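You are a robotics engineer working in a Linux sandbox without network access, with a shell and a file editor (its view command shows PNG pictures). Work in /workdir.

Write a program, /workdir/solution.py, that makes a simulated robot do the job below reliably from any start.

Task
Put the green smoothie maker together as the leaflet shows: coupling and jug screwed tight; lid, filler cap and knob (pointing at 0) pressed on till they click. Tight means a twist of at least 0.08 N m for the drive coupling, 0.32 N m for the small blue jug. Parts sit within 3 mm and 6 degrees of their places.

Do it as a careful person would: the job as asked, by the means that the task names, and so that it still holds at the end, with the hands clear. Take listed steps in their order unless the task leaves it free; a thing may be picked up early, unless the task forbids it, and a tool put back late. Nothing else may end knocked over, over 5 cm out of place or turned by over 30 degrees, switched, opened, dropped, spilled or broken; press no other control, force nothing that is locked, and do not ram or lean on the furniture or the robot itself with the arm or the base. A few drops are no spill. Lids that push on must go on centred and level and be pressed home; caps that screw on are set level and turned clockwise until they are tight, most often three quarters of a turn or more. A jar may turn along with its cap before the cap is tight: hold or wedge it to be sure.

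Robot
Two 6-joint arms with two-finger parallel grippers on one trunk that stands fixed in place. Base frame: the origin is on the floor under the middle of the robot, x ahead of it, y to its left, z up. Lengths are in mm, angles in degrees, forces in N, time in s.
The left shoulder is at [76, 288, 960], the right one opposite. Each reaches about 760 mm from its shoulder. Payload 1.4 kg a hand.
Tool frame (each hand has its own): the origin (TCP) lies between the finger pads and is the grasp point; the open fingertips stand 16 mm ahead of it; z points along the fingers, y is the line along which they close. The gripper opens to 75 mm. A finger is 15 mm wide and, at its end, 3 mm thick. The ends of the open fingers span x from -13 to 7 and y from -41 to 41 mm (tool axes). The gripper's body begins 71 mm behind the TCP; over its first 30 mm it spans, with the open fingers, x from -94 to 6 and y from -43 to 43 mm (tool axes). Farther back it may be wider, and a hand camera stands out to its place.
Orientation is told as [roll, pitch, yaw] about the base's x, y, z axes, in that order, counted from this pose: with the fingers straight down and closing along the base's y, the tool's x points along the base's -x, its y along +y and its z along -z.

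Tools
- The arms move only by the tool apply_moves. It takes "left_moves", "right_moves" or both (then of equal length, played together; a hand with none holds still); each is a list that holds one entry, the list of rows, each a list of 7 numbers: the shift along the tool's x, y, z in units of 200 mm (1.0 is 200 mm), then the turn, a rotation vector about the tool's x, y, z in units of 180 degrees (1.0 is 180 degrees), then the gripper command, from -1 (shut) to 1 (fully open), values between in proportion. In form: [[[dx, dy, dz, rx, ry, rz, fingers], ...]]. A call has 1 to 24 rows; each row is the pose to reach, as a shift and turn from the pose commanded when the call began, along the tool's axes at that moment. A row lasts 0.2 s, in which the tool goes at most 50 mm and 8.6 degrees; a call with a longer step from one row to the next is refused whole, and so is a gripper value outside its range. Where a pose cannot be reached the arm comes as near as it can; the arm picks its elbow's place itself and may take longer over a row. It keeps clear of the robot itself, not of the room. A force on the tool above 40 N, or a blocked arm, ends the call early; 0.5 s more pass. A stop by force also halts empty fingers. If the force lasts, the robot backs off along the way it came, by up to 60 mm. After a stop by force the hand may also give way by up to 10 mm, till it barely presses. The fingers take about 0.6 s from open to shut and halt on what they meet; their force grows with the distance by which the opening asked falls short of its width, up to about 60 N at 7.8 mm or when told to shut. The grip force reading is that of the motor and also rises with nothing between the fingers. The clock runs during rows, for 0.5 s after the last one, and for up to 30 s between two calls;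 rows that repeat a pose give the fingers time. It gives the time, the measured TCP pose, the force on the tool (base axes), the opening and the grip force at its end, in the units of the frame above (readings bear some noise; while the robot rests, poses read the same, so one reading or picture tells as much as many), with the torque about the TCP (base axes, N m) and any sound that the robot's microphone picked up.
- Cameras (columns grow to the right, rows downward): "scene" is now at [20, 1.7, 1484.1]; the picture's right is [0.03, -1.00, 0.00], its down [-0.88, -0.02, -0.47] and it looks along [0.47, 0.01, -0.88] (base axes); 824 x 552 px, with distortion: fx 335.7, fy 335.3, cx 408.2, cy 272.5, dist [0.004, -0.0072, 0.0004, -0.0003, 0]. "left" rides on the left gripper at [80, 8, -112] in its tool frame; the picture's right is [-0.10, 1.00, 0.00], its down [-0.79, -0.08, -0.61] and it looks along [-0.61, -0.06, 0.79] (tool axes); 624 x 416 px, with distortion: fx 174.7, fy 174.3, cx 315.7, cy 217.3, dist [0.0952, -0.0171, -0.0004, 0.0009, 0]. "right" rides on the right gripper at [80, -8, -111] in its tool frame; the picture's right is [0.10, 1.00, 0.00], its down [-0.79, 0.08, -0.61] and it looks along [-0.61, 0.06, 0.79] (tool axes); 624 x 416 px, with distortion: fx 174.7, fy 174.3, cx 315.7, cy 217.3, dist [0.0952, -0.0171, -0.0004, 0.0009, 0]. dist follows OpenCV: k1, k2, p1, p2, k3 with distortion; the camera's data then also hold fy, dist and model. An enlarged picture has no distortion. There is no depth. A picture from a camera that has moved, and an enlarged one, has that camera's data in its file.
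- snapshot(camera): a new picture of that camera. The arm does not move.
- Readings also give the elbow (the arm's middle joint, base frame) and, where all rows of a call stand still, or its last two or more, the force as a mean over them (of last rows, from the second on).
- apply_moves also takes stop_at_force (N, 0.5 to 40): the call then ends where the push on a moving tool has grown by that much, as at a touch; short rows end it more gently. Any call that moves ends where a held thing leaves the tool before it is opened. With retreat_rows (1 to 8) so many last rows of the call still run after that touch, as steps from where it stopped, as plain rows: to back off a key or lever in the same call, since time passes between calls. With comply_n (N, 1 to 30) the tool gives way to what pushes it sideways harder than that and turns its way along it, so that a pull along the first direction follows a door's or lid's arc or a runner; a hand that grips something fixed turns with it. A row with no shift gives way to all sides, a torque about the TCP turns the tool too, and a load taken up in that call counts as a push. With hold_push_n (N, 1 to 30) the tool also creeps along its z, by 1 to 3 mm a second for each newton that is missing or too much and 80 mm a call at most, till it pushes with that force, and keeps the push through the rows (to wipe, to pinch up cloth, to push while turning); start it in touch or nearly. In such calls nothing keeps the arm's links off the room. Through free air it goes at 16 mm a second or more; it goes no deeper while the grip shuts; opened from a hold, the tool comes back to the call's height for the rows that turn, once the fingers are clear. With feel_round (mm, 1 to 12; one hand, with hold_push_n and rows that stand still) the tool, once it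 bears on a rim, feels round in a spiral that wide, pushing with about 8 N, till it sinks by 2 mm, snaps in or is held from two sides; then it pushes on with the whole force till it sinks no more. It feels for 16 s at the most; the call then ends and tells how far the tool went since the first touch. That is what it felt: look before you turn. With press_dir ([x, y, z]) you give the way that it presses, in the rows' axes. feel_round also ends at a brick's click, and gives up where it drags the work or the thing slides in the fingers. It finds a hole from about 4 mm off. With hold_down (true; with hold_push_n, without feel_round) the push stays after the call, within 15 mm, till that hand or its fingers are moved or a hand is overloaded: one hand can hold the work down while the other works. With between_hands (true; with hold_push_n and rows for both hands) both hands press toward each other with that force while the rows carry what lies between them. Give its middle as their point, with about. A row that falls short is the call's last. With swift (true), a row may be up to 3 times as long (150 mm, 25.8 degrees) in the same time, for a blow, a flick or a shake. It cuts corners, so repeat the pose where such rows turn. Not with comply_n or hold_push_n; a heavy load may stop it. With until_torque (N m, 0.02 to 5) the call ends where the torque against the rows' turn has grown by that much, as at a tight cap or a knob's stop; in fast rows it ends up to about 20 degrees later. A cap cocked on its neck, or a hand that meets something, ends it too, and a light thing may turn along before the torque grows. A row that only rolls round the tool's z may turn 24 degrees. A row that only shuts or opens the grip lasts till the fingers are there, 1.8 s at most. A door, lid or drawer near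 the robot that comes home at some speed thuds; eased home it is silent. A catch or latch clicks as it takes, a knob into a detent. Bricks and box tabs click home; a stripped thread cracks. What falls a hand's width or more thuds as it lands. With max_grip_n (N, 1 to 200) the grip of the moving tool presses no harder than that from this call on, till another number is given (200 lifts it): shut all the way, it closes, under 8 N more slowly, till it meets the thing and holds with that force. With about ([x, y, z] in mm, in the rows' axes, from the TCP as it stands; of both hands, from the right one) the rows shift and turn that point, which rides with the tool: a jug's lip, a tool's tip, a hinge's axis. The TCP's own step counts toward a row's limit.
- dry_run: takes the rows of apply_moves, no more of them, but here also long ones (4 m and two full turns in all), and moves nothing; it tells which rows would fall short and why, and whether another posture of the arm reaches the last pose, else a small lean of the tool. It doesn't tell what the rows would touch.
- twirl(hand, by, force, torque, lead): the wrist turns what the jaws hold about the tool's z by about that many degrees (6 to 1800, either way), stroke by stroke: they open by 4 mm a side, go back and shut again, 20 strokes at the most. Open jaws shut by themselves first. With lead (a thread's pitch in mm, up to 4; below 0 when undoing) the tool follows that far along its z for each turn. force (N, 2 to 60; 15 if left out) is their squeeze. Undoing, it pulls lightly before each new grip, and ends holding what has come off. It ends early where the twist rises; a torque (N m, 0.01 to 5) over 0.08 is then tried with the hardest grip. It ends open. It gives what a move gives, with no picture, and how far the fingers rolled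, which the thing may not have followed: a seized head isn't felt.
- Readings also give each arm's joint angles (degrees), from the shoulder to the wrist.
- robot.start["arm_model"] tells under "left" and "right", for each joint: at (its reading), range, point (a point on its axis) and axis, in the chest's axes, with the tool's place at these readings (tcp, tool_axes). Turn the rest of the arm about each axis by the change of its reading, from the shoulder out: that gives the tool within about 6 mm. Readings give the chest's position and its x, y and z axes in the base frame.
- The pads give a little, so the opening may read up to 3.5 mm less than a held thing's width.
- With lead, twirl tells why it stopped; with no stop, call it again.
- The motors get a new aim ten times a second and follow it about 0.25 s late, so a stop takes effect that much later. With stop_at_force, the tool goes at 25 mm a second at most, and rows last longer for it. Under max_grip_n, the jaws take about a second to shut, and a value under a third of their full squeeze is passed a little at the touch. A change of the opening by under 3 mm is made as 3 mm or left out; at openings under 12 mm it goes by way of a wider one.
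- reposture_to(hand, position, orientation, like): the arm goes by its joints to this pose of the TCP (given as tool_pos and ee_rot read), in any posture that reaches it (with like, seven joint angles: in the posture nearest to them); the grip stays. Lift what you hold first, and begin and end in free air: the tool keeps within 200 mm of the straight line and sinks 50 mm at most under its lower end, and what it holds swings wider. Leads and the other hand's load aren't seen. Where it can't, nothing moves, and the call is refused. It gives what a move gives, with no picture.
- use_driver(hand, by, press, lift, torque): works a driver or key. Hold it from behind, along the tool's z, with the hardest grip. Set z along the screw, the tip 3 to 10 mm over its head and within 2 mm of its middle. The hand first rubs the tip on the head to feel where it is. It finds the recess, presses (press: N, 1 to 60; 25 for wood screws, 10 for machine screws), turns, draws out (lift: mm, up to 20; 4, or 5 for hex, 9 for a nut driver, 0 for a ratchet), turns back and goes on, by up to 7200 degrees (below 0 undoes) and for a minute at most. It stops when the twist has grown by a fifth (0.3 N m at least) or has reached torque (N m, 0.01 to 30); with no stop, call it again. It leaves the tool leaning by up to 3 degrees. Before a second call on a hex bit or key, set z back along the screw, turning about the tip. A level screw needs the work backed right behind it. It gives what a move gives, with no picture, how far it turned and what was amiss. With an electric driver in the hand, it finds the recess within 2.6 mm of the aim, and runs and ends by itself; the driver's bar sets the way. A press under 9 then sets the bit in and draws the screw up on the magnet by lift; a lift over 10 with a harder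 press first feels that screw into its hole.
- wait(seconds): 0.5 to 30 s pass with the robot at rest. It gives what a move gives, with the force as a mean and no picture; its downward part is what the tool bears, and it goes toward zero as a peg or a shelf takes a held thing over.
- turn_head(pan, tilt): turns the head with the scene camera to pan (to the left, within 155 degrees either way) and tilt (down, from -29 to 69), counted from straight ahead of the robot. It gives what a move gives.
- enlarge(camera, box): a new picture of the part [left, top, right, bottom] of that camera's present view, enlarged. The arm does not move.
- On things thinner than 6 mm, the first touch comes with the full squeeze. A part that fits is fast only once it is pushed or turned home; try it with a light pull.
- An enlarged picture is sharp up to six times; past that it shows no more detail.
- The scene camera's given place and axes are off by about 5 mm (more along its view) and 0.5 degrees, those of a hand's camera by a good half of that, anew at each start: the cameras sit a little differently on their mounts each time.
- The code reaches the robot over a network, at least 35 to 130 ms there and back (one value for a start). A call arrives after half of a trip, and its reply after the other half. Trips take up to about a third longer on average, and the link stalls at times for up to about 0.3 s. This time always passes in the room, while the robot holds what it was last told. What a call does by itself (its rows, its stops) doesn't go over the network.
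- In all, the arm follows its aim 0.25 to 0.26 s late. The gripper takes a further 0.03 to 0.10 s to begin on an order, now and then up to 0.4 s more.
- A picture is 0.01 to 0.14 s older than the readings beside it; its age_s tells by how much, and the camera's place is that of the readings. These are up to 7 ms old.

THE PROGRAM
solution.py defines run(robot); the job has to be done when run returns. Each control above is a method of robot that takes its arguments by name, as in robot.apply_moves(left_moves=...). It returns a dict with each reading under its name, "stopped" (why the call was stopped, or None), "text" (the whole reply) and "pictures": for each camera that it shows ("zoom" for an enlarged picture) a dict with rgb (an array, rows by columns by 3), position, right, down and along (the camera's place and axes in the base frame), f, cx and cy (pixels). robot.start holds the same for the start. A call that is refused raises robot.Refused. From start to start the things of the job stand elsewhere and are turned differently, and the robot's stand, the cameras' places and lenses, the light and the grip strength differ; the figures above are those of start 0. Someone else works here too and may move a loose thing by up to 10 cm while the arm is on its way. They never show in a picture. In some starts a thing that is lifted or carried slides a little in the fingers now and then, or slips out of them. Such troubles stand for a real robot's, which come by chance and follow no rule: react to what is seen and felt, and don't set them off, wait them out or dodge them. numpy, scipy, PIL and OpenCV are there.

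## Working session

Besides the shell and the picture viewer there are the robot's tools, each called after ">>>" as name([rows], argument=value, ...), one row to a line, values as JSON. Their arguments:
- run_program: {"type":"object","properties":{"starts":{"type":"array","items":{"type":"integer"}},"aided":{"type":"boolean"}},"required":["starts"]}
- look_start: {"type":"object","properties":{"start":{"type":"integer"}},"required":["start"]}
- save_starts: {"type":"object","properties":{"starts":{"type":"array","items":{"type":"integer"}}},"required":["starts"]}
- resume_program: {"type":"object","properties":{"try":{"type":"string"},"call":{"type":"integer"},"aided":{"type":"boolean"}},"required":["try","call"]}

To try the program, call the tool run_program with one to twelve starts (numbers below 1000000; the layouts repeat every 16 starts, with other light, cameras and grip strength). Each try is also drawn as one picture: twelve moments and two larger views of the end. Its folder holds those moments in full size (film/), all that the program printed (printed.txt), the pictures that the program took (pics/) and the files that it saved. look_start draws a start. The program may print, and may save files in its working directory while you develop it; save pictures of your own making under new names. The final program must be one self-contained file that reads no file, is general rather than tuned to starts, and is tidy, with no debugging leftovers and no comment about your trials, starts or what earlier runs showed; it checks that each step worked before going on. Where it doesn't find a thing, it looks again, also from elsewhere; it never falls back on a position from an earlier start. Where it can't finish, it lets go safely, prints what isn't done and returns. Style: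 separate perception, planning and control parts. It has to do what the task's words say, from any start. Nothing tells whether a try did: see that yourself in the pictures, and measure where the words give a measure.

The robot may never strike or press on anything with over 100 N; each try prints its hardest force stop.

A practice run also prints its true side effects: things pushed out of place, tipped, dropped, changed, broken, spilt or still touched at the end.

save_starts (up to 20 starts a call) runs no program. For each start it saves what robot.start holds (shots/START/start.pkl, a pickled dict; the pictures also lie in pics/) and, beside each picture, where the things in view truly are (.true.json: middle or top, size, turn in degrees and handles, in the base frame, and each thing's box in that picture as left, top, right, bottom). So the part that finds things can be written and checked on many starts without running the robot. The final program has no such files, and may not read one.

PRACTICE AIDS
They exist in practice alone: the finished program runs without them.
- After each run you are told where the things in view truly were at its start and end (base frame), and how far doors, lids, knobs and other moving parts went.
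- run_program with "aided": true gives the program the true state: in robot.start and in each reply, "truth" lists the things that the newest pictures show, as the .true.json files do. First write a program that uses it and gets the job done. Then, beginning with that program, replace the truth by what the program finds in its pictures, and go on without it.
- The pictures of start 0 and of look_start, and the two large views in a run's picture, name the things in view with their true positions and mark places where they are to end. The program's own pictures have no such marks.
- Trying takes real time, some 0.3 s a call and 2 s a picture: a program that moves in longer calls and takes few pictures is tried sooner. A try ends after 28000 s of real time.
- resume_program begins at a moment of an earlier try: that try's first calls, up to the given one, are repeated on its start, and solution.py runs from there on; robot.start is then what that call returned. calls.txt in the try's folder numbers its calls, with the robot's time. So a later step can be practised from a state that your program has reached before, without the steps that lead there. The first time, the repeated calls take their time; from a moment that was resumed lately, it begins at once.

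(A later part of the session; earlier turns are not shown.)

```bash
cd /workdir && cat src/h_control.py src/e_survey.py
```

```text
# =============================================================================
# Control
# =============================================================================


def tool_reading(reply, name):
    roll, pitch, yaw = reply[name + "_ee_rot"]
    return Pose(reply[name + "_tool_pos"], rot_z(yaw) @ rot([0, pitch, 0]) @ rot([roll, 0, 0]) @ TOOL_DOWN)


def between(start, end, step, turn):
    """Poses along the straight way from start (left out) to end."""
    distance, angle = start.gap(end)
    count = max(1, int(np.ceil(max(distance / step, angle / turn) - 1e-6)))
    return [start.toward(end, k / count) for k in range(1, count + 1)]


def pushing(pose, point, force, twist=0.0):
    """The load about the TCP that pushes down through a point and twists clockwise."""
    return np.concatenate([-force * UP, np.cross(point - pose.p, -force * UP) / 1000 - twist * UP])


def zoom_box(picture, local, radii):
    """The 3:2 box of a camera's plain picture that shows spheres given in the camera's frame."""
    height, width = picture["rgb"].shape[:2]
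    depth = np.maximum(local[:, 2:], 20.0)
    flat = np.clip(local[:, :2] / depth, -1.8, 1.8)
    square = np.sum(flat ** 2, axis=1, keepdims=True)
    k1, k2 = picture["dist"][:2]
    pixels = flat * (1 + k1 * square + k2 * square ** 2) * picture["f"] + [picture["cx"], picture["cy"]]
    spans = np.reshape(radii, (-1, 1)) * picture["f"] * np.sqrt(1 + square) / depth
    low, high = np.maximum((pixels - spans).min(axis=0), 0), np.minimum((pixels + spans).max(axis=0), [width, height])
    half = np.clip(np.max((high - low) / [3, 2]), height / 12, height / 2 - 1) * np.array([1.5, 1])
    middle = np.clip((low + high) / 2, half, [width, height] - half)
    return [int(v) for v in (*(middle - half), *(middle + half))]


class Head:
    """Looks at the table with the scene camera."""

    def __init__(self, robot):
        self.robot, self.lens = robot, None

    def glance(self):
        self.robot.turn_head(pan=0, tilt=57)
        self.lens = self.robot.snapshot(camera="scene")["pictures"]["scene"]
        return self.look(WORKTOP[::10, ::10].reshape(-1, 3), 25)

    def look(self, points, radii):
        box = zoom_box(self.lens, camera_pose(self.lens).inv @ np.atleast_2d(points), radii)
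        return View(self.robot.enlarge(camera="scene", box=box)["pictures"]["zoom"])


class Arm:
    """Moves one hand to true poses, through soft joints that have friction, and looks with its camera."""

    STIFFNESS = np.array([80.0, 80.0, 80.0, 10.0, 10.0, 10.0])
    SAG = np.array([0.0, 0.0, -0.25, 0.2, 0.0, 0.0])
    FRICTION = np.array([0.38, 0.72, 0.55, 0.3, 0.3, 0.3])
    SWING_PLAY = 0.16

    def __init__(self, robot, name):
        self.robot, self.name = robot, name
        self.side = 1 if name == "left" else -1
        self.linkage = Linkage(self.side)
        self.clicks, self.emptied = 0, False
        self.ways, self.load, self.burden = None, np.zeros(6), (np.zeros(3), 0.0)
        self.command = tool_reading(robot.start, name)
        self.joints = self.linkage.inverse(self.command)
        self.read(robot.start)
        self.opening = self.width
        self.lens = robot.start["pictures"][name]
        self.mount = self.reading.inv @ camera_pose(self.lens)
        self.calibration = Calibration(self.side, self.mount)

    def read(self, reply):
        self.follow(tool_reading(reply, self.name))
        self.width = reply[self.name + "_grip_width"]
        self.force, self.torque = np.array(reply[self.name + "_wrist_force"]), np.array(reply[self.name + "_torque"])
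        self.emptied |= "left the tool" in (reply.get("stopped") or "")
        self.clicks += any(word in line for line in reply["text"].lower().splitlines() if "heard" in line
                           for word in ("snap", "click"))

    def follow(self, reading):
        """Notes the joints for a reading of the tool. The swing has play: it stays put until its motor has crossed the gap."""
        joints = self.linkage.inverse(reading)
        motor = joints[SWING]
        lead = self.linkage.inverse(self.command)[SWING] - motor
        swing = self.joints[SWING] if abs(lead) < 0.2 else motor - lead
        joints[SWING] = np.clip(swing, motor - self.SWING_PLAY, motor + self.SWING_PLAY)
        self.reading, self.joints = reading, joints

    @property
    def pose(self):
        return self.calibration.tool(self.joints)

    def glance(self):
        return View(self.robot.snapshot(camera=self.name)["pictures"][self.name], self.calibration.camera(self.joints))

    def look(self, points, radii):
        """An enlarged picture of what lies within the radii of the points, taken at rest."""
        for _ in range(3):
            local = self.calibration.camera(self.joints).inv @ np.atleast_2d(points)
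            picture = self.robot.enlarge(camera=self.name, box=zoom_box(self.lens, local, radii))["pictures"]["zoom"]
            before = self.reading
            self.follow(camera_pose(picture) @ self.mount.inv)
            if before.gap(self.reading)[0] < 1.2:
                break
            self.send([self.command])
        view = View(picture, self.calibration.camera(self.joints))
        view.joints = self.joints
        return view

    def send(self, commands, **options):
        """Runs commanded poses as rows. Where the arm falls short of one, it goes on from where it has got to."""
        rows = []
        for command in commands:
            rows += between(rows[-1] if rows else self.command, command, 49.0, 8.4)
        steps = [self.command.inv @ row for row in rows[:24]]
        grip = float(np.clip(self.opening / 37.5 - 1, -1, 1))
        moves = [[[*map(float, step.p / 200), *map(float, rot_vector(step.R) / 180), grip] for step in steps]]
        reply = self.robot.apply_moves(**{self.name + "_moves": moves}, **options)
        self.command = rows[len(steps) - 1]
        if reply.get("stopped") or "out of reach" in reply["text"]:
            self.command, self.load, self.ways = tool_reading(reply, self.name), np.zeros(6), None
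        self.read(reply)
        if reply.get("stopped"):
            raise Trouble(reply["stopped"].split(";")[0])
        if "out of reach" in reply["text"]:
            self.read(self.robot.reposture_to(hand=self.name, position=reply[self.name + "_tool_pos"],
                                              orientation=reply[self.name + "_ee_rot"], like=reply[self.name + "_joint angles"]))
        if rows[24:]:
            self.send(rows[24:], **options)

    def rest(self):
        self.send([self.command] * 3)

    def strain(self, joints, load):
        """How far the joints' aims must lead for the hand to exert a force (N) and a torque about the TCP (N m)."""
        jacobian = self.linkage.jacobian(joints, self.linkage.forward(joints).p)
        return np.degrees(jacobian.T @ (load * [1e-3, 1e-3, 1e-3, 1, 1, 1]) / self.STIFFNESS)

    def bear_weight(self, point=(0, 0, 0), weight=0.0):
        self.burden = (point, weight)

    def carrying(self, pose):
        """The load that bears the burden: a weight at a point in the hand."""
        return pushing(pose, pose @ self.burden[0], -self.burden[1])

    def aims(self, poses, load):
        """Commands that lead each joint by its friction and its share of the load, to pass through the poses."""
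        joints, offsets, band = self.joints, self.calibration.offsets, self.FRICTION
        lead = self.linkage.inverse(self.command) - joints - self.SAG - self.strain(joints, self.load)
        lead = np.clip(lead, -band, band)
        commands = []
        for count, pose in enumerate(poses, 1):
            target = self.calibration.linkage.inverse(pose, JOINT_LOW[ELBOW] - 3 + offsets[ELBOW]) - offsets
            way, travel = np.sign(target - joints), np.abs(target - joints)
            lead += np.minimum(travel / (0.2 * band), 1) ** 2 * way * np.maximum(band - way * lead, 0)
            share = self.load + (load - self.load) * min(1, count / min(len(poses), 6))
            commands.append(self.linkage.forward(target + lead + self.SAG + self.strain(target, share)))
            joints = target
        return commands

    def move(self, *poses, step=35.0, turn=6.5, load=None):
        """Moves along straight ways through the poses, exerting a load."""
        load = (np.zeros(6) if load is None else np.array(load, float)) + self.carrying(poses[-1])
        path = [self.pose]
        for pose in poses:
            path += between(path[-1], pose, step, turn)
        path += path[-1:] * (int(np.linalg.norm(load - self.load) / 4) + 2 - len(path))
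        commands = self.aims(path[1:], load)
        self.load, self.ways = load, None
        self.send(commands)

    def relax(self):
        """Takes the joints' aims back to where they bear the burden and nothing else."""
        self.load, self.ways = self.carrying(self.pose), None
        self.send([self.linkage.forward(self.joints + self.SAG + self.strain(self.joints, self.load))])

    def rates(self, point):
        """How a point in the hand shifts (x, y, z) and turns about the upright for a degree of each joint."""
        jacobian = self.calibration.linkage.jacobian(self.joints + self.calibration.offsets, point)
        return np.vstack([np.radians(jacobian[:3]), jacobian[5]])

    def change_for(self, point, step):
        """The turns of shoulder and wrist that shift a point in the hand by a small step (x, y, z and maybe a turn)."""
        change, moving = np.zeros(6), [SHOULDER, PITCH, YAW, ROLL][:len(step)]
        change[moving] = np.linalg.solve(self.rates(point)[:len(step), moving], step)
        return change

    def nudge(self, change, rows=1):
        """Turns some joints by small angles while the others stay put in their friction."""
        if self.ways is None:
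            aim = self.joints + self.SAG + self.strain(self.joints, self.load)
        else:
            aim = self.linkage.inverse(self.command) - self.ways * self.FRICTION
        self.ways = np.sign(change) * (np.abs(change) > 0.02)
        self.send([self.linkage.forward(aim + self.ways * self.FRICTION + change * row / rows) for row in range(1, rows + 1)])

    def settle(self, place):
        """Nudges the TCP to a place nearby."""
        for _ in range(5):
            if np.linalg.norm(place - self.pose.p) < 1.2:
                break
            self.nudge(0.85 * self.change_for(self.pose.p, place - self.pose.p))
        self.relax()

    def dip(self, point, depth):
        """Lowers a point in the hand by the shoulder alone, by that depth or until it rests on something."""
        local, rate, asked = self.pose.inv @ point, -self.rates(point)[2, SHOULDER], 0.0
        while True:
            gone = point[2] - (self.pose @ local)[2]
            if gone > depth - 0.7 or asked - gone > 0.8 * rate:
                break
            step = np.clip(depth - gone, 2.0, 6.0 if asked - gone < 0.3 * rate else 2.0)
            self.nudge(np.eye(6)[SHOULDER] * step / rate, int(step / 2))
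            asked += step
        self.ways = None

    def set_opening(self, opening, **options):
        self.opening, self.emptied = opening, False
        self.send([self.command], **options)


# =============================================================================
# Perception: finding the things on the table
# =============================================================================

# How a thing stands out from what is round it (brightness, red against green, yellow against blue), where on it
# that shows, at which radii round that point, and at which radius its surroundings lie. The knob is known by its pointer.
LOOKS = {
    "base": ((0.0, -0.22, 0.0), (0, 0, 30), (20, 45), 105),
    "jug": ((-0.05, -0.12, -0.19), (0, 0, 85), (15, 38), 98),
    "lid": ((-0.9, 0.0, 0.0), (0, 0, 15), (25, 48), 80),
    "cap": ((0.15, 0.11, 0.66), (0, 0, 20), (6, 15), 40),
    "ring": ((-0.2, 0.45, 0.22), (0, 0, 8), (26,), 46),
    "foot": ((-0.45, -0.05, -0.05), (0, 0, 22), (14, 28), 58),
    "coupling": ((-0.72, 0.0, 0.0), (0, 0, 7), (6, 10), 26),
    "knob": ((-0.12, 0.12, 0.06), (9, 0, 18), (1.2,), 7),
}
WORKTOP = np.stack(np.meshgrid(np.arange(140, 880, 3.0), np.arange(-570, 570, 3.0), TRAY, indexing="ij"), axis=-1)[:, :, 0]
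WITHIN_REACH = np.any([np.linalg.norm((WORKTOP - Linkage(side).root)[..., :2], axis=-1) < 790 for side in (-1, 1)], axis=0)


def tones_round(view, points, radii):
    """The picture's tones on level circles round the points."""
    return np.array([sample(view.tone, view.project(points + offset)) for radius in radii for offset in circle(radius)])


def likeness(view, name, points):
    """How much the colours at the points, against those nearly all round them, are a thing's; about 1 at best."""
    colour, _, radii, outside = LOOKS[name]
    weights = np.array([1.0, 3.0, 2.5], np.float32)
    contrasts = (tones_round(view, points, radii).mean(axis=0) - tones_round(view, points, [outside])) * weights
    colour = colour * weights / np.sum((colour * weights) ** 2)
    along = np.sort(contrasts @ colour, axis=0)[2]
    across = np.linalg.norm(np.cross(np.median(contrasts, axis=0), colour), axis=-1)
    return (np.minimum(along, 1 + 0.1 * np.tanh(along - 1)) - across / np.maximum(along, 1)) * view.shows(view.project(points))


def likely_places(view, name):
    """The places on the worktop that look most like a thing, best first."""
    _, middle, radii, outside = LOOKS[name]
    score = np.maximum(likeness(view, name, WORKTOP + middle[2] * UP), 0).astype(np.float32)
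    score = cv2.GaussianBlur(score, (0, 0), (outside - radii[-1]) / 12) * WITHIN_REACH
    span = 2 * int(SHAPES[name].radius / 3) + 1
    peaks = (score == cv2.dilate(score, np.ones((span, span)))) & (score > 0.1)
    return WORKTOP[peaks][np.argsort(-score[peaks])]


def level_of(name):
    return {"base": TABLE, "ring": TRAY + 7}.get(name, TRAY)


def verify(view, name, shape, place):
    """The best fit of a thing that stands near a place; it counts for nothing where the colours are wrong."""
    guess = upright([*place[:2], level_of(name)])
    guesses = [guess] + leanings(guess, (0, 0, 0), 12) * (name == "ring")
    fit = locate(view, shape, guesses, 20 + 1.2 * shape.radius, slack=(20, 20, 4, 1, 1, 15), sweep=180 * (name in MARKED))
    return fit.quality * (likeness(view, name, fit.pose @ [LOOKS[name][1]])[0] > 0), fit.pose


def find(eye, view, name, shape, known):
    """A thing's pose, or None, from enlargements of the likely places in an eye's view that no known thing takes up."""
    def taken(point):
        return any(np.linalg.norm((point - pose.p)[:2]) < SHAPES[other].radius + 8 for other, pose in known.items())

    needed = np.interp(shape.radius, [16, 22, 50], [0.72, 0.6, 0.45])
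    best = (needed, None)
    for place in [place for place in likely_places(view, name) if not taken(place)][:8]:
        close = eye.look(place + shape.height / 2 * UP, {"base": 135, "jug": 105}.get(name, 1.5 * shape.radius + 15) + shape.height / 4)
        quality, pose = verify(close, name, shape, place)
        show(close, [(shape, pose)], 'find%s %.2f' % (name, quality), flip=False)  # dev
        log('find', name, place[:2], fp(pose), 'q %.2f' % quality, 'true', eye.robot.tinfo(name))  # dev
        if quality > best[0] and not taken(pose.p):
            best = (quality, pose)
        if best[0] > needed + 0.1:
            break
    return best[1]


def steepness(tone):
    return np.linalg.norm(np.dstack([cv2.Sobel(tone, cv2.CV_32F, *way) / 8 for way in ((1, 0), (0, 1))]), axis=2)


class Worktop:
    """Tells from the head's view where nothing lies. The base and soft shadows count as bare table."""

    def __init__(self, view, base):
        self.view = view
        sharp = steepness(view.tone) - steepness(cv2.GaussianBlur(view.tone, (0, 0), 2.5))
        self.cluttered = cv2.morphologyEx(cv2.dilate(np.float32(sharp > 0.016), np.ones((3, 3))), cv2.MORPH_CLOSE, np.ones((5, 5)))
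        redness = cv2.GaussianBlur(view.tone[..., 1], (0, 0), 2)
        beside = sample(redness, view.project(base @ circle(85, 36)))
        table = np.median(beside[beside > np.percentile(beside, 75) - 0.09])
        covered = np.maximum(self.cluttered, redness > table + 0.045)
        tower = np.vstack([circle(75, 36), circle(72, 36) + 45 * UP, circle(58, 36) + 125 * UP])
        panel = [corner for edge in box_edges((0, -56, 0), (148, 56, 40)) for corner in edge]
        for solid in (tower, panel):
            cv2.fillConvexPoly(covered, cv2.convexHull(np.round(view.project(base @ solid)).astype(np.int32)), 0)
        self.covered = cv2.morphologyEx(covered, cv2.MORPH_OPEN, np.ones((2 * int(7 * view.scale(base.p)) + 1,) * 2))

    def plain(self, points):
        return sample(self.cluttered, self.view.project(points)) < 0.5

    def bare(self, points):
        return sample(self.covered, self.view.project(points)) < 0.5


def survey(head, scene):
    """Finds the base, with what is mounted on it, and the parts on the worktop; what isn't seen stays as it was."""
    view, seen = head.glance(), {}
    for name in LOOKS:
        if name not in scene.things or scene.on_worktop(name):
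            pose = find(head, view, name, scene.shape(name, whole=True), seen)
            if pose:
                seen[name] = pose
                scene.discover(name, pose)
    if "base" in seen:
        view.pose = view.pose.shifted(scene.things["base"].p - seen["base"].p)
        scene.worktop = Worktop(view, scene.things["base"])
    return seen
```

```bash
cd /workdir && cat src/a_head.py src/b_models.py src/b_parts.py
```

```text
"""Puts the smoothie maker together in the leaflet's order.

Lengths are in mm and angles in degrees. The file has these parts: geometry,
part models, perception, planning, control and the job's steps.
"""
import cv2
import numpy as np
from scipy.ndimage import gaussian_filter1d
from scipy.optimize import least_squares
from scipy.spatial.transform import Rotation


class Trouble(Exception):
    """A step did not go as planned."""


# =============================================================================
# Geometry
# =============================================================================

UP = np.array([0.0, 0.0, 1.0])
TOOL_DOWN = np.diag([-1.0, 1.0, -1.0])


def unit(v):
    v = np.asarray(v, float)
    return v / (np.linalg.norm(v, axis=-1, keepdims=True) + 1e-12)


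def wrap(angle, period=360.0):
    return (angle + period / 2) % period - period / 2


def rot(vector):
    return Rotation.from_rotvec(np.radians(np.asarray(vector, float))).as_matrix()


def rot_vector(matrix):
    return np.degrees(Rotation.from_matrix(matrix).as_rotvec())


def rot_z(angle):
    c, s = np.cos(np.radians(angle)), np.sin(np.radians(angle))
    return np.array([[c, -s, 0], [s, c, 0], [0, 0, 1.0]])


def rot_between(a, b):
    axis = np.cross(a, b)
    return rot(unit(axis) * np.degrees(np.arctan2(np.linalg.norm(axis), np.dot(a, b))))


def heading(angle):
    return rot_z(angle)[:, 0]


def circle(radius, count=12):
    return np.array([radius * heading(a) for a in np.arange(count) * 360 / count])


def bearing(v):
    return np.degrees(np.arctan2(v[1], v[0]))


class Pose:
    """A rigid transform."""

    def __init__(self, p=(0, 0, 0), R=None):
        self.p = np.array(p, float)
        self.R = np.eye(3) if R is None else np.array(R, float)

    def __matmul__(self, other):
        if isinstance(other, Pose):
            return Pose(self.p + self.R @ other.p, self.R @ other.R)
        return np.asarray(other, float) @ self.R.T + self.p

    @property
    def inv(self):
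        return Pose(-self.R.T @ self.p, self.R.T)

    @property
    def yaw(self):
        return bearing(rot_between(self.R[:, 2], UP) @ self.R[:, 0])

    @property
    def tilt(self):
        return np.degrees(np.arccos(np.clip(self.R[2, 2], -1, 1)))

    def shifted(self, by):
        return Pose(self.p + by, self.R)

    def raised(self, by):
        return self.shifted(UP * by)

    def turned(self, vector, about):
        R = rot(vector)
        return Pose(about + R @ (self.p - about), R @ self.R)

    def toward(self, other, share):
        turn = rot((1 - share) * rot_vector(self.R @ other.R.T))
        return Pose(self.p + share * (other.p - self.p), turn @ other.R)

    def gap(self, other):
        """Distance and angle to another pose."""
        return np.linalg.norm(other.p - self.p), np.linalg.norm(rot_vector(other.R @ self.R.T))


def upright(p, yaw=0.0):
    return Pose(p, rot_z(yaw))


# =============================================================================
# Part models. A part's frame has its origin in the middle of its underside.
# =============================================================================


def box_edges(low, high):
    corners = [np.where([i, j, k], high, low) for i in (0, 1) for j in (0, 1) for k in (0, 1)]
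    return [(a, b) for n, a in enumerate(corners) for b in corners[n + 1:] if np.count_nonzero(a != b) == 1]


def fillet(r, z, size):
    """Profile points of a rounded upper outer edge."""
    return [(r - size + size * np.cos(a), z - size + size * np.sin(a)) for a in np.radians([0, 30, 60, 90])]


def rounded_edges(low, high, radius):
    """The edges of a box with rounded edges, as rods that show only toward the outside."""
    middle = np.add(low, high) / 2
    return [(a, b, radius, np.sign(np.round((a + b) / 2 - middle, 3)))
            for a, b in box_edges(np.add(low, radius), np.subtract(high, radius))]


def stroke(points, width):
    """Both borders of a painted line."""
    points = np.array(points, float)
    sides = width / 2 * unit(np.cross(np.diff(points, axis=0), UP))
    return [(a + k * s, b + k * s) for a, b, s in zip(points, points[1:], sides) for k in (-1, 1)]


class Shape:
    """A solid of revolution with boxes and round rods, and the lines that a picture shows of it.

    The profile runs counter-clockwise in the (r, z) plane; a third entry marks an edge that
    shows even where it is no outline. Outlines are used between the heights in `outline`.
    """

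    CELL = 0.25

    def __init__(self, profile, boxes=(), cuts=(), rods=(), lines=(), outline=(-1, 999), clear=False, spacing=2.0):
        self.profile = np.array([p[:2] for p in profile], float)
        self.rods = [(np.array(a, float), np.array(b, float), r, unit(rest[0]) if rest else None) for a, b, r, *rest in rods]
        self.sharp = [len(p) > 2 for p in profile]
        self.boxes = [np.array(b, float) for b in boxes]
        self.cuts = [np.array(b, float) for b in cuts]
        self.lines = [np.array(line, float) for line in lines]
        self.outline, self.clear, self.spacing = outline, clear, spacing
        self.radius, self.height = self.profile.max(axis=0)
        step = np.roll(self.profile, -1, axis=0) - self.profile
        self.normals = unit(step[:, ::-1] * [1, -1])
        section = np.zeros((int(self.height / self.CELL) + 20, int(self.radius / self.CELL) + 10), np.uint8)
        mirrored = np.where(self.profile[:, :1] > 0, self.profile, self.profile - [2, 0])
        cv2.fillPoly(section, [np.round(mirrored / self.CELL + [0, 9]).astype(np.int32)], 1)
        self.distance = self.CELL * (cv2.distanceTransform(1 - section, cv2.DIST_L2, 3) - cv2.distanceTransform(section, cv2.DIST_L2, 3))

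    @staticmethod
    def _in_box(points, box, grow):
        return np.all((points > box[0] - grow) & (points < box[1] + grow), axis=-1)

    def contains(self, points, grow):
        rows, cols = self.distance.shape
        r = np.clip(np.hypot(points[..., 0], points[..., 1]) / self.CELL, 0, cols - 1).astype(int)
        z = np.clip(points[..., 2] / self.CELL + 9.5, 0, rows - 1).astype(int)
        inside = (self.distance[z, r] < grow) & (not self.clear)
        for box in self.cuts:
            inside &= ~self._in_box(points, box, -grow)
        for box in self.boxes:
            inside |= self._in_box(points, box, grow)
        return inside

    def _rims(self, eye):
        for i, (r, z) in enumerate(self.profile):
            if r < 1 or not self.outline[0] <= z <= self.outline[1]:
                continue
            a = np.linspace(0, 2 * np.pi, max(16, int(2 * np.pi * r / self.spacing)), endpoint=False)
            out = np.stack([np.cos(a), np.sin(a), 0 * a], axis=1)
            points = r * out + z * UP
            facing = [np.sum((n[0] * out + n[1] * UP) * (eye - points), axis=1) > 0
                      for n in (self.normals[i - 1], self.normals[i])]
            keep = facing[0] != facing[1]
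            if self.sharp[i]:
                keep |= facing[0] | self.clear
            for box in self.cuts:
                keep &= ~self._in_box(points, box, 1.0)
            yield points[keep], np.cross(UP, out[keep])

    def _flanks(self, eye):
        for (r0, z0), (r1, z1), (nr, nz) in zip(self.profile, np.roll(self.profile, -1, axis=0), self.normals):
            if nr < 0.2 or z0 < self.outline[0] or z1 > self.outline[1]:
                continue
            cosine = (nr * r0 - nz * (eye[2] - z0)) / (nr * np.hypot(eye[0], eye[1]) + 1e-9)
            if abs(cosine) < 1:
                for side in (-1, 1):
                    out = heading(bearing(eye) + side * np.degrees(np.arccos(cosine)))
                    yield r0 * out + z0 * UP, r1 * out + z1 * UP

    def _rod_sides(self, eye):
        for a, b, radius, outward in self.rods:
            across = unit(np.cross(b - a, eye - a))
            for side in (across, -across):
                if outward is None or side @ outward > 0.7:
                    yield a + radius * side, b + radius * side

    def edges(self, eye, marks=False):
        """Points and tangents of the edges that may show from the eye; with marks, those that tell the yaw."""
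        parts = [np.zeros((2, 0, 3))] if marks else list(self._rims(eye))
        for a, b in [*(() if marks else self._flanks(eye)), *self._rod_sides(eye), *self.lines]:
            count = int(round(np.linalg.norm(b - a) / self.spacing))
            share = (np.arange(count)[:, None] + 0.5) / max(count, 1)
            parts.append((a + share * (b - a), np.tile(unit(b - a), (count, 1))))
        return np.vstack([p for p, _ in parts]), np.vstack([t for _, t in parts])


class Stack:
    """Several shapes at fixed poses, taken as one."""

    def __init__(self, members):
        self.members = members
        self.radius = max(shape.radius for shape, _ in members)
        self.height = max(shape.height + pose.p[2] for shape, pose in members)

    def contains(self, points, grow):
        return np.any([shape.contains(pose.inv @ points, grow) for shape, pose in self.members], axis=0)

    def edges(self, eye, marks=False):
        found = [(pose, *shape.edges(pose.inv @ eye, marks)) for shape, pose in self.members]
        return np.vstack([pose @ p for pose, p, _ in found]), np.vstack([t @ pose.R.T for pose, _, t in found])


class Fingers:
    """The gripper as a solid in the tool's frame; it hides what lies behind it."""

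    def __init__(self, opening):
        self.half = opening / 2

    def contains(self, points, grow):
        x, y, z = points[..., 0], np.abs(points[..., 1]), points[..., 2]
        back = 16 - z
        finger = (back > -2) & (back < 90) & (x < 9) & (x > -5 - 0.9 * back)
        finger &= (y > self.half - grow / 2) & (y < self.half + 5 + 0.42 * back)
        return finger | ((z < -68) & (z > -220) & (x < 9) & (x > -97) & (y < 48))


def finger_outlines(opening):
    """The edges of both fingertips as the hand's camera sees them, in the tool's frame."""
    outline = np.array([(7, 19, -38), (7, 7.6, -10.85), (7, 2.9, 16), (7, 0, 16), (-4.7, 0, 16), (-24.1, 0, -8)])
    sides = [(outline + [0, opening / 2, 0]) * [1, side, 1] for side in (-1, 1)]
    return Shape([(0, 0), (0.5, 0), (0, 0.5)], lines=[line for side in sides for line in zip(side, side[1:])], spacing=1.0)


TABLE, TRAY = 740.0, 744.0
COLLAR_FLOOR, COLLAR_TOP, COLLAR_IN, COLLAR_OUT, SLOT = 92.75, 104.0, 36.0, 45.0, 7.75
SHAFT = np.array([94.0, 0.0, 34.5])
FOOT_FLOOR = 19.4
DIGITS = (
    [[(0, 5.1), (-1.7, 4.6), (-2.8, 3.3), (-3.35, 1.2), (-3.35, -1.2), (-2.8, -3.3), (-1.7, -4.6), (0, -5.1), (1.7, -4.6),
      (2.8, -3.3), (3.35, -1.2), (3.35, 1.2), (2.8, 3.3), (1.7, 4.6)],
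     [(0, 3.6), (-1.1, 3), (-1.5, 1.2), (-1.5, -1.2), (-1.1, -3), (0, -3.6), (1.1, -3), (1.5, -1.2), (1.5, 1.2), (1.1, 3)]],
    [[(1, 5.05), (-0.8, 5.05), (-3.3, 3.4), (-3.3, 1.9), (-0.85, 3.4), (-0.85, -3.55), (-3.35, -3.55), (-3.35, -5.05),
      (3.35, -5.05), (3.35, -3.55), (1, -3.55)]],
    [[(2, 4.7), (0, 5.1), (-2.2, 4.4), (-3.3, 2.4), (-1.5, 2.2), (-0.9, 3.3), (0.3, 3.6), (1.3, 3.1), (1.5, 2), (0.8, 0.8),
      (-2.9, -2.9), (-3.45, -3.8), (-3.45, -5.05), (3.45, -5.05), (3.45, -3.55), (-1.3, -3.55), (2.3, -0.1), (3.2, 1.4), (3.2, 3.2)]],
    [[(0, 5.05), (-2.3, 4.3), (-3.3, 2.5), (-1.5, 2.3), (-0.6, 3.5), (1, 3.3), (1.4, 1.8), (0.5, 0.9), (-1, 0.8), (-1, -0.7),
      (1.1, -1), (1.7, -2.2), (1, -3.3), (-0.8, -3.3), (-1.7, -2.1), (-3.5, -2.3), (-2.3, -4.4), (0, -5.05), (2.3, -4.5),
      (3.5, -2.9), (3.3, -1.2), (1.6, 0.1), (3, 1.2), (3.3, 3), (2.2, 4.5)]])


def base_shape():
    """The motor base: x points from the collar to the panel, the slots and the "0" lie along y."""
    lines = []
    for end in (-1, 1):
        for side in (-SLOT, SLOT):
            a, b = (np.array([side, end * np.sqrt(r * r - SLOT * SLOT), COLLAR_TOP]) for r in (COLLAR_IN, COLLAR_OUT))
            down = (COLLAR_FLOOR - COLLAR_TOP) * UP
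            lines += [(a, b), (a, a + down), (b, b + down)]
    for number, outlines in enumerate(DIGITS):
        middle = SHAFT + [-0.5, -0.25, 0] + 26.2 * heading(45 * number - 90)
        for outline in outlines:
            points = [middle + [-v, u, 0] for u, v in outline]
            lines += zip(points, points[1:] + points[:1])
    rods = [rod for rod in rounded_edges((50, -44.15, 2.8), (135, 44.15, SHAFT[2]), 6.2) if rod[3][0] >= 0]
    rods += [(SHAFT, SHAFT + 7.5 * UP, 3), (COLLAR_FLOOR * UP, (COLLAR_FLOOR + 6.3) * UP, 3)]
    profile = [(0, 4), (63, 4), (61, 40), (51, COLLAR_FLOOR - 3), (48, COLLAR_FLOOR), (COLLAR_OUT, COLLAR_FLOOR, 1),
               (COLLAR_OUT, COLLAR_TOP, 1), (COLLAR_IN, COLLAR_TOP, 1), (COLLAR_IN, COLLAR_FLOOR, 1), (0, COLLAR_FLOOR)]
    return Shape(profile, boxes=[[(40, -42.5, 4.5), (133.4, 42.5, 33)]], rods=rods, lines=lines, spacing=1.8,
                 cuts=[[(-SLOT, -50, COLLAR_FLOOR), (SLOT, 50, COLLAR_TOP + 2)]], outline=(COLLAR_FLOOR - 0.1, 999))


LUGS = [[(33, -6.5, 0.4), (45.25, 6.5, 10.1)], [(-45.25, -6.5, 0.4), (-33, 6.5, 10.1)]]
HANDLE = [((57, 0, 131.5), (78, 0, 129.7), 7), ((91.2, 0, 118), (87.2, 0, 74), 7), ((78, 0, 64.8), (52, 0, 55.3), 7)]
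JUG_WALL = Shape([(26, 0), (30, 0), (30, 10), (42.4, 29.5), (55, 127), (55, 144), (54.9, 146), (40.4, 29.5), (26, 9)],
                 rods=HANDLE, clear=True, spacing=3, outline=(-1, 145))
JUG_BEAD = Shape([(54 + 1.3 * np.cos(a), 148.5 + 1.3 * np.sin(a)) for a in np.radians(range(-165, 180, 30))], spacing=2.5)
SHAPES = {
    "base": base_shape(),
    "knob": Shape([(0, 0.2), (15.95, 0.2), *fillet(15.95, 18, 3.25), (0, 18)], lines=stroke([(3, 0, 18.3), (15, 0, 18.3)], 3),
                  spacing=1.2),
    "coupling": Shape([(3.7, 0.3), (14.67, 0.3), (14.67, 9.3, 1), (3.7, 9.3, 1)], spacing=1.2),
    "foot": Shape([(0, 0.4), (34.87, 0.4), (34.87, 31.5, 1), (31.9, 31.5), (30.65, 30.2, 1), (30.65, FOOT_FLOOR, 1), (0, FOOT_FLOOR)],
                  boxes=LUGS, lines=[edge for lug in LUGS for edge in box_edges(*lug)]),
    "ring": Shape([(23, 0.55), (29.5, 0.55), (29.5, 3.45, 1), (23, 3.45, 1)], spacing=1.5),
    "jug": Stack([(JUG_WALL, Pose()), (JUG_BEAD, Pose())]),
    "lid": Shape([(0, 0), (49.5, 0), (49.5, 10.5), (58, 10.5), (58, 15, 1), (26, 15), (26, 30, 1), (20, 30, 1), (18, 28),
                  (18, 10), (0, 10)], spacing=2.5),
    "cap": Shape([(0, 0), (16.5, 0), (16.5, 7.5), (22, 7.5), *fillet(22, 28, 4.5), (0, 28)], spacing=1.5),
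}
MARKED = ("base", "knob", "foot", "jug")


class Seat:
    """Where a part ends on its host, how far above that it first meets the host, and with how much play it goes in.

    While it goes in, the camera watches a thing, in the spheres (x, y, z, radius) given after its name. A part with
    a period fits only at turns that are multiples of it; one with a tip goes in leaning by that angle, far side first.
    """

    def __init__(self, host, pose, entry, play, watch, period=0, tip=0):
        self.host, self.pose, self.entry, self.play = host, pose, entry, play
        self.watch, self.period, self.tip = watch, period, tip


COLLAR = ("base", (0, 0, 100, 52))
SEATS = {
    "knob": Seat("base", upright(SHAFT, -90), 8.3, 0.7, ("base", (104, 0, 36, 48)), period=360),
    "coupling": Seat("base", upright((COLLAR_FLOOR - 0.5) * UP), 7.8, 0.7, COLLAR),
    "foot": Seat("base", upright((COLLAR_FLOOR - 0.5) * UP, 90), 11.75, 0.9, COLLAR, period=180),
    "ring": Seat("foot", upright(FOOT_FLOOR * UP), 12.2, 1.1, COLLAR, tip=10),
    "jug": Seat("foot", upright((FOOT_FLOOR + 3.6) * UP), 8.6, 1.0, COLLAR),
    "lid": Seat("jug", upright(139.5 * UP), 10.5, 1.6, ("jug",)),
    "cap": Seat("lid", upright(22.5 * UP), 7.5, 1.4, ("lid",)),
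}
```

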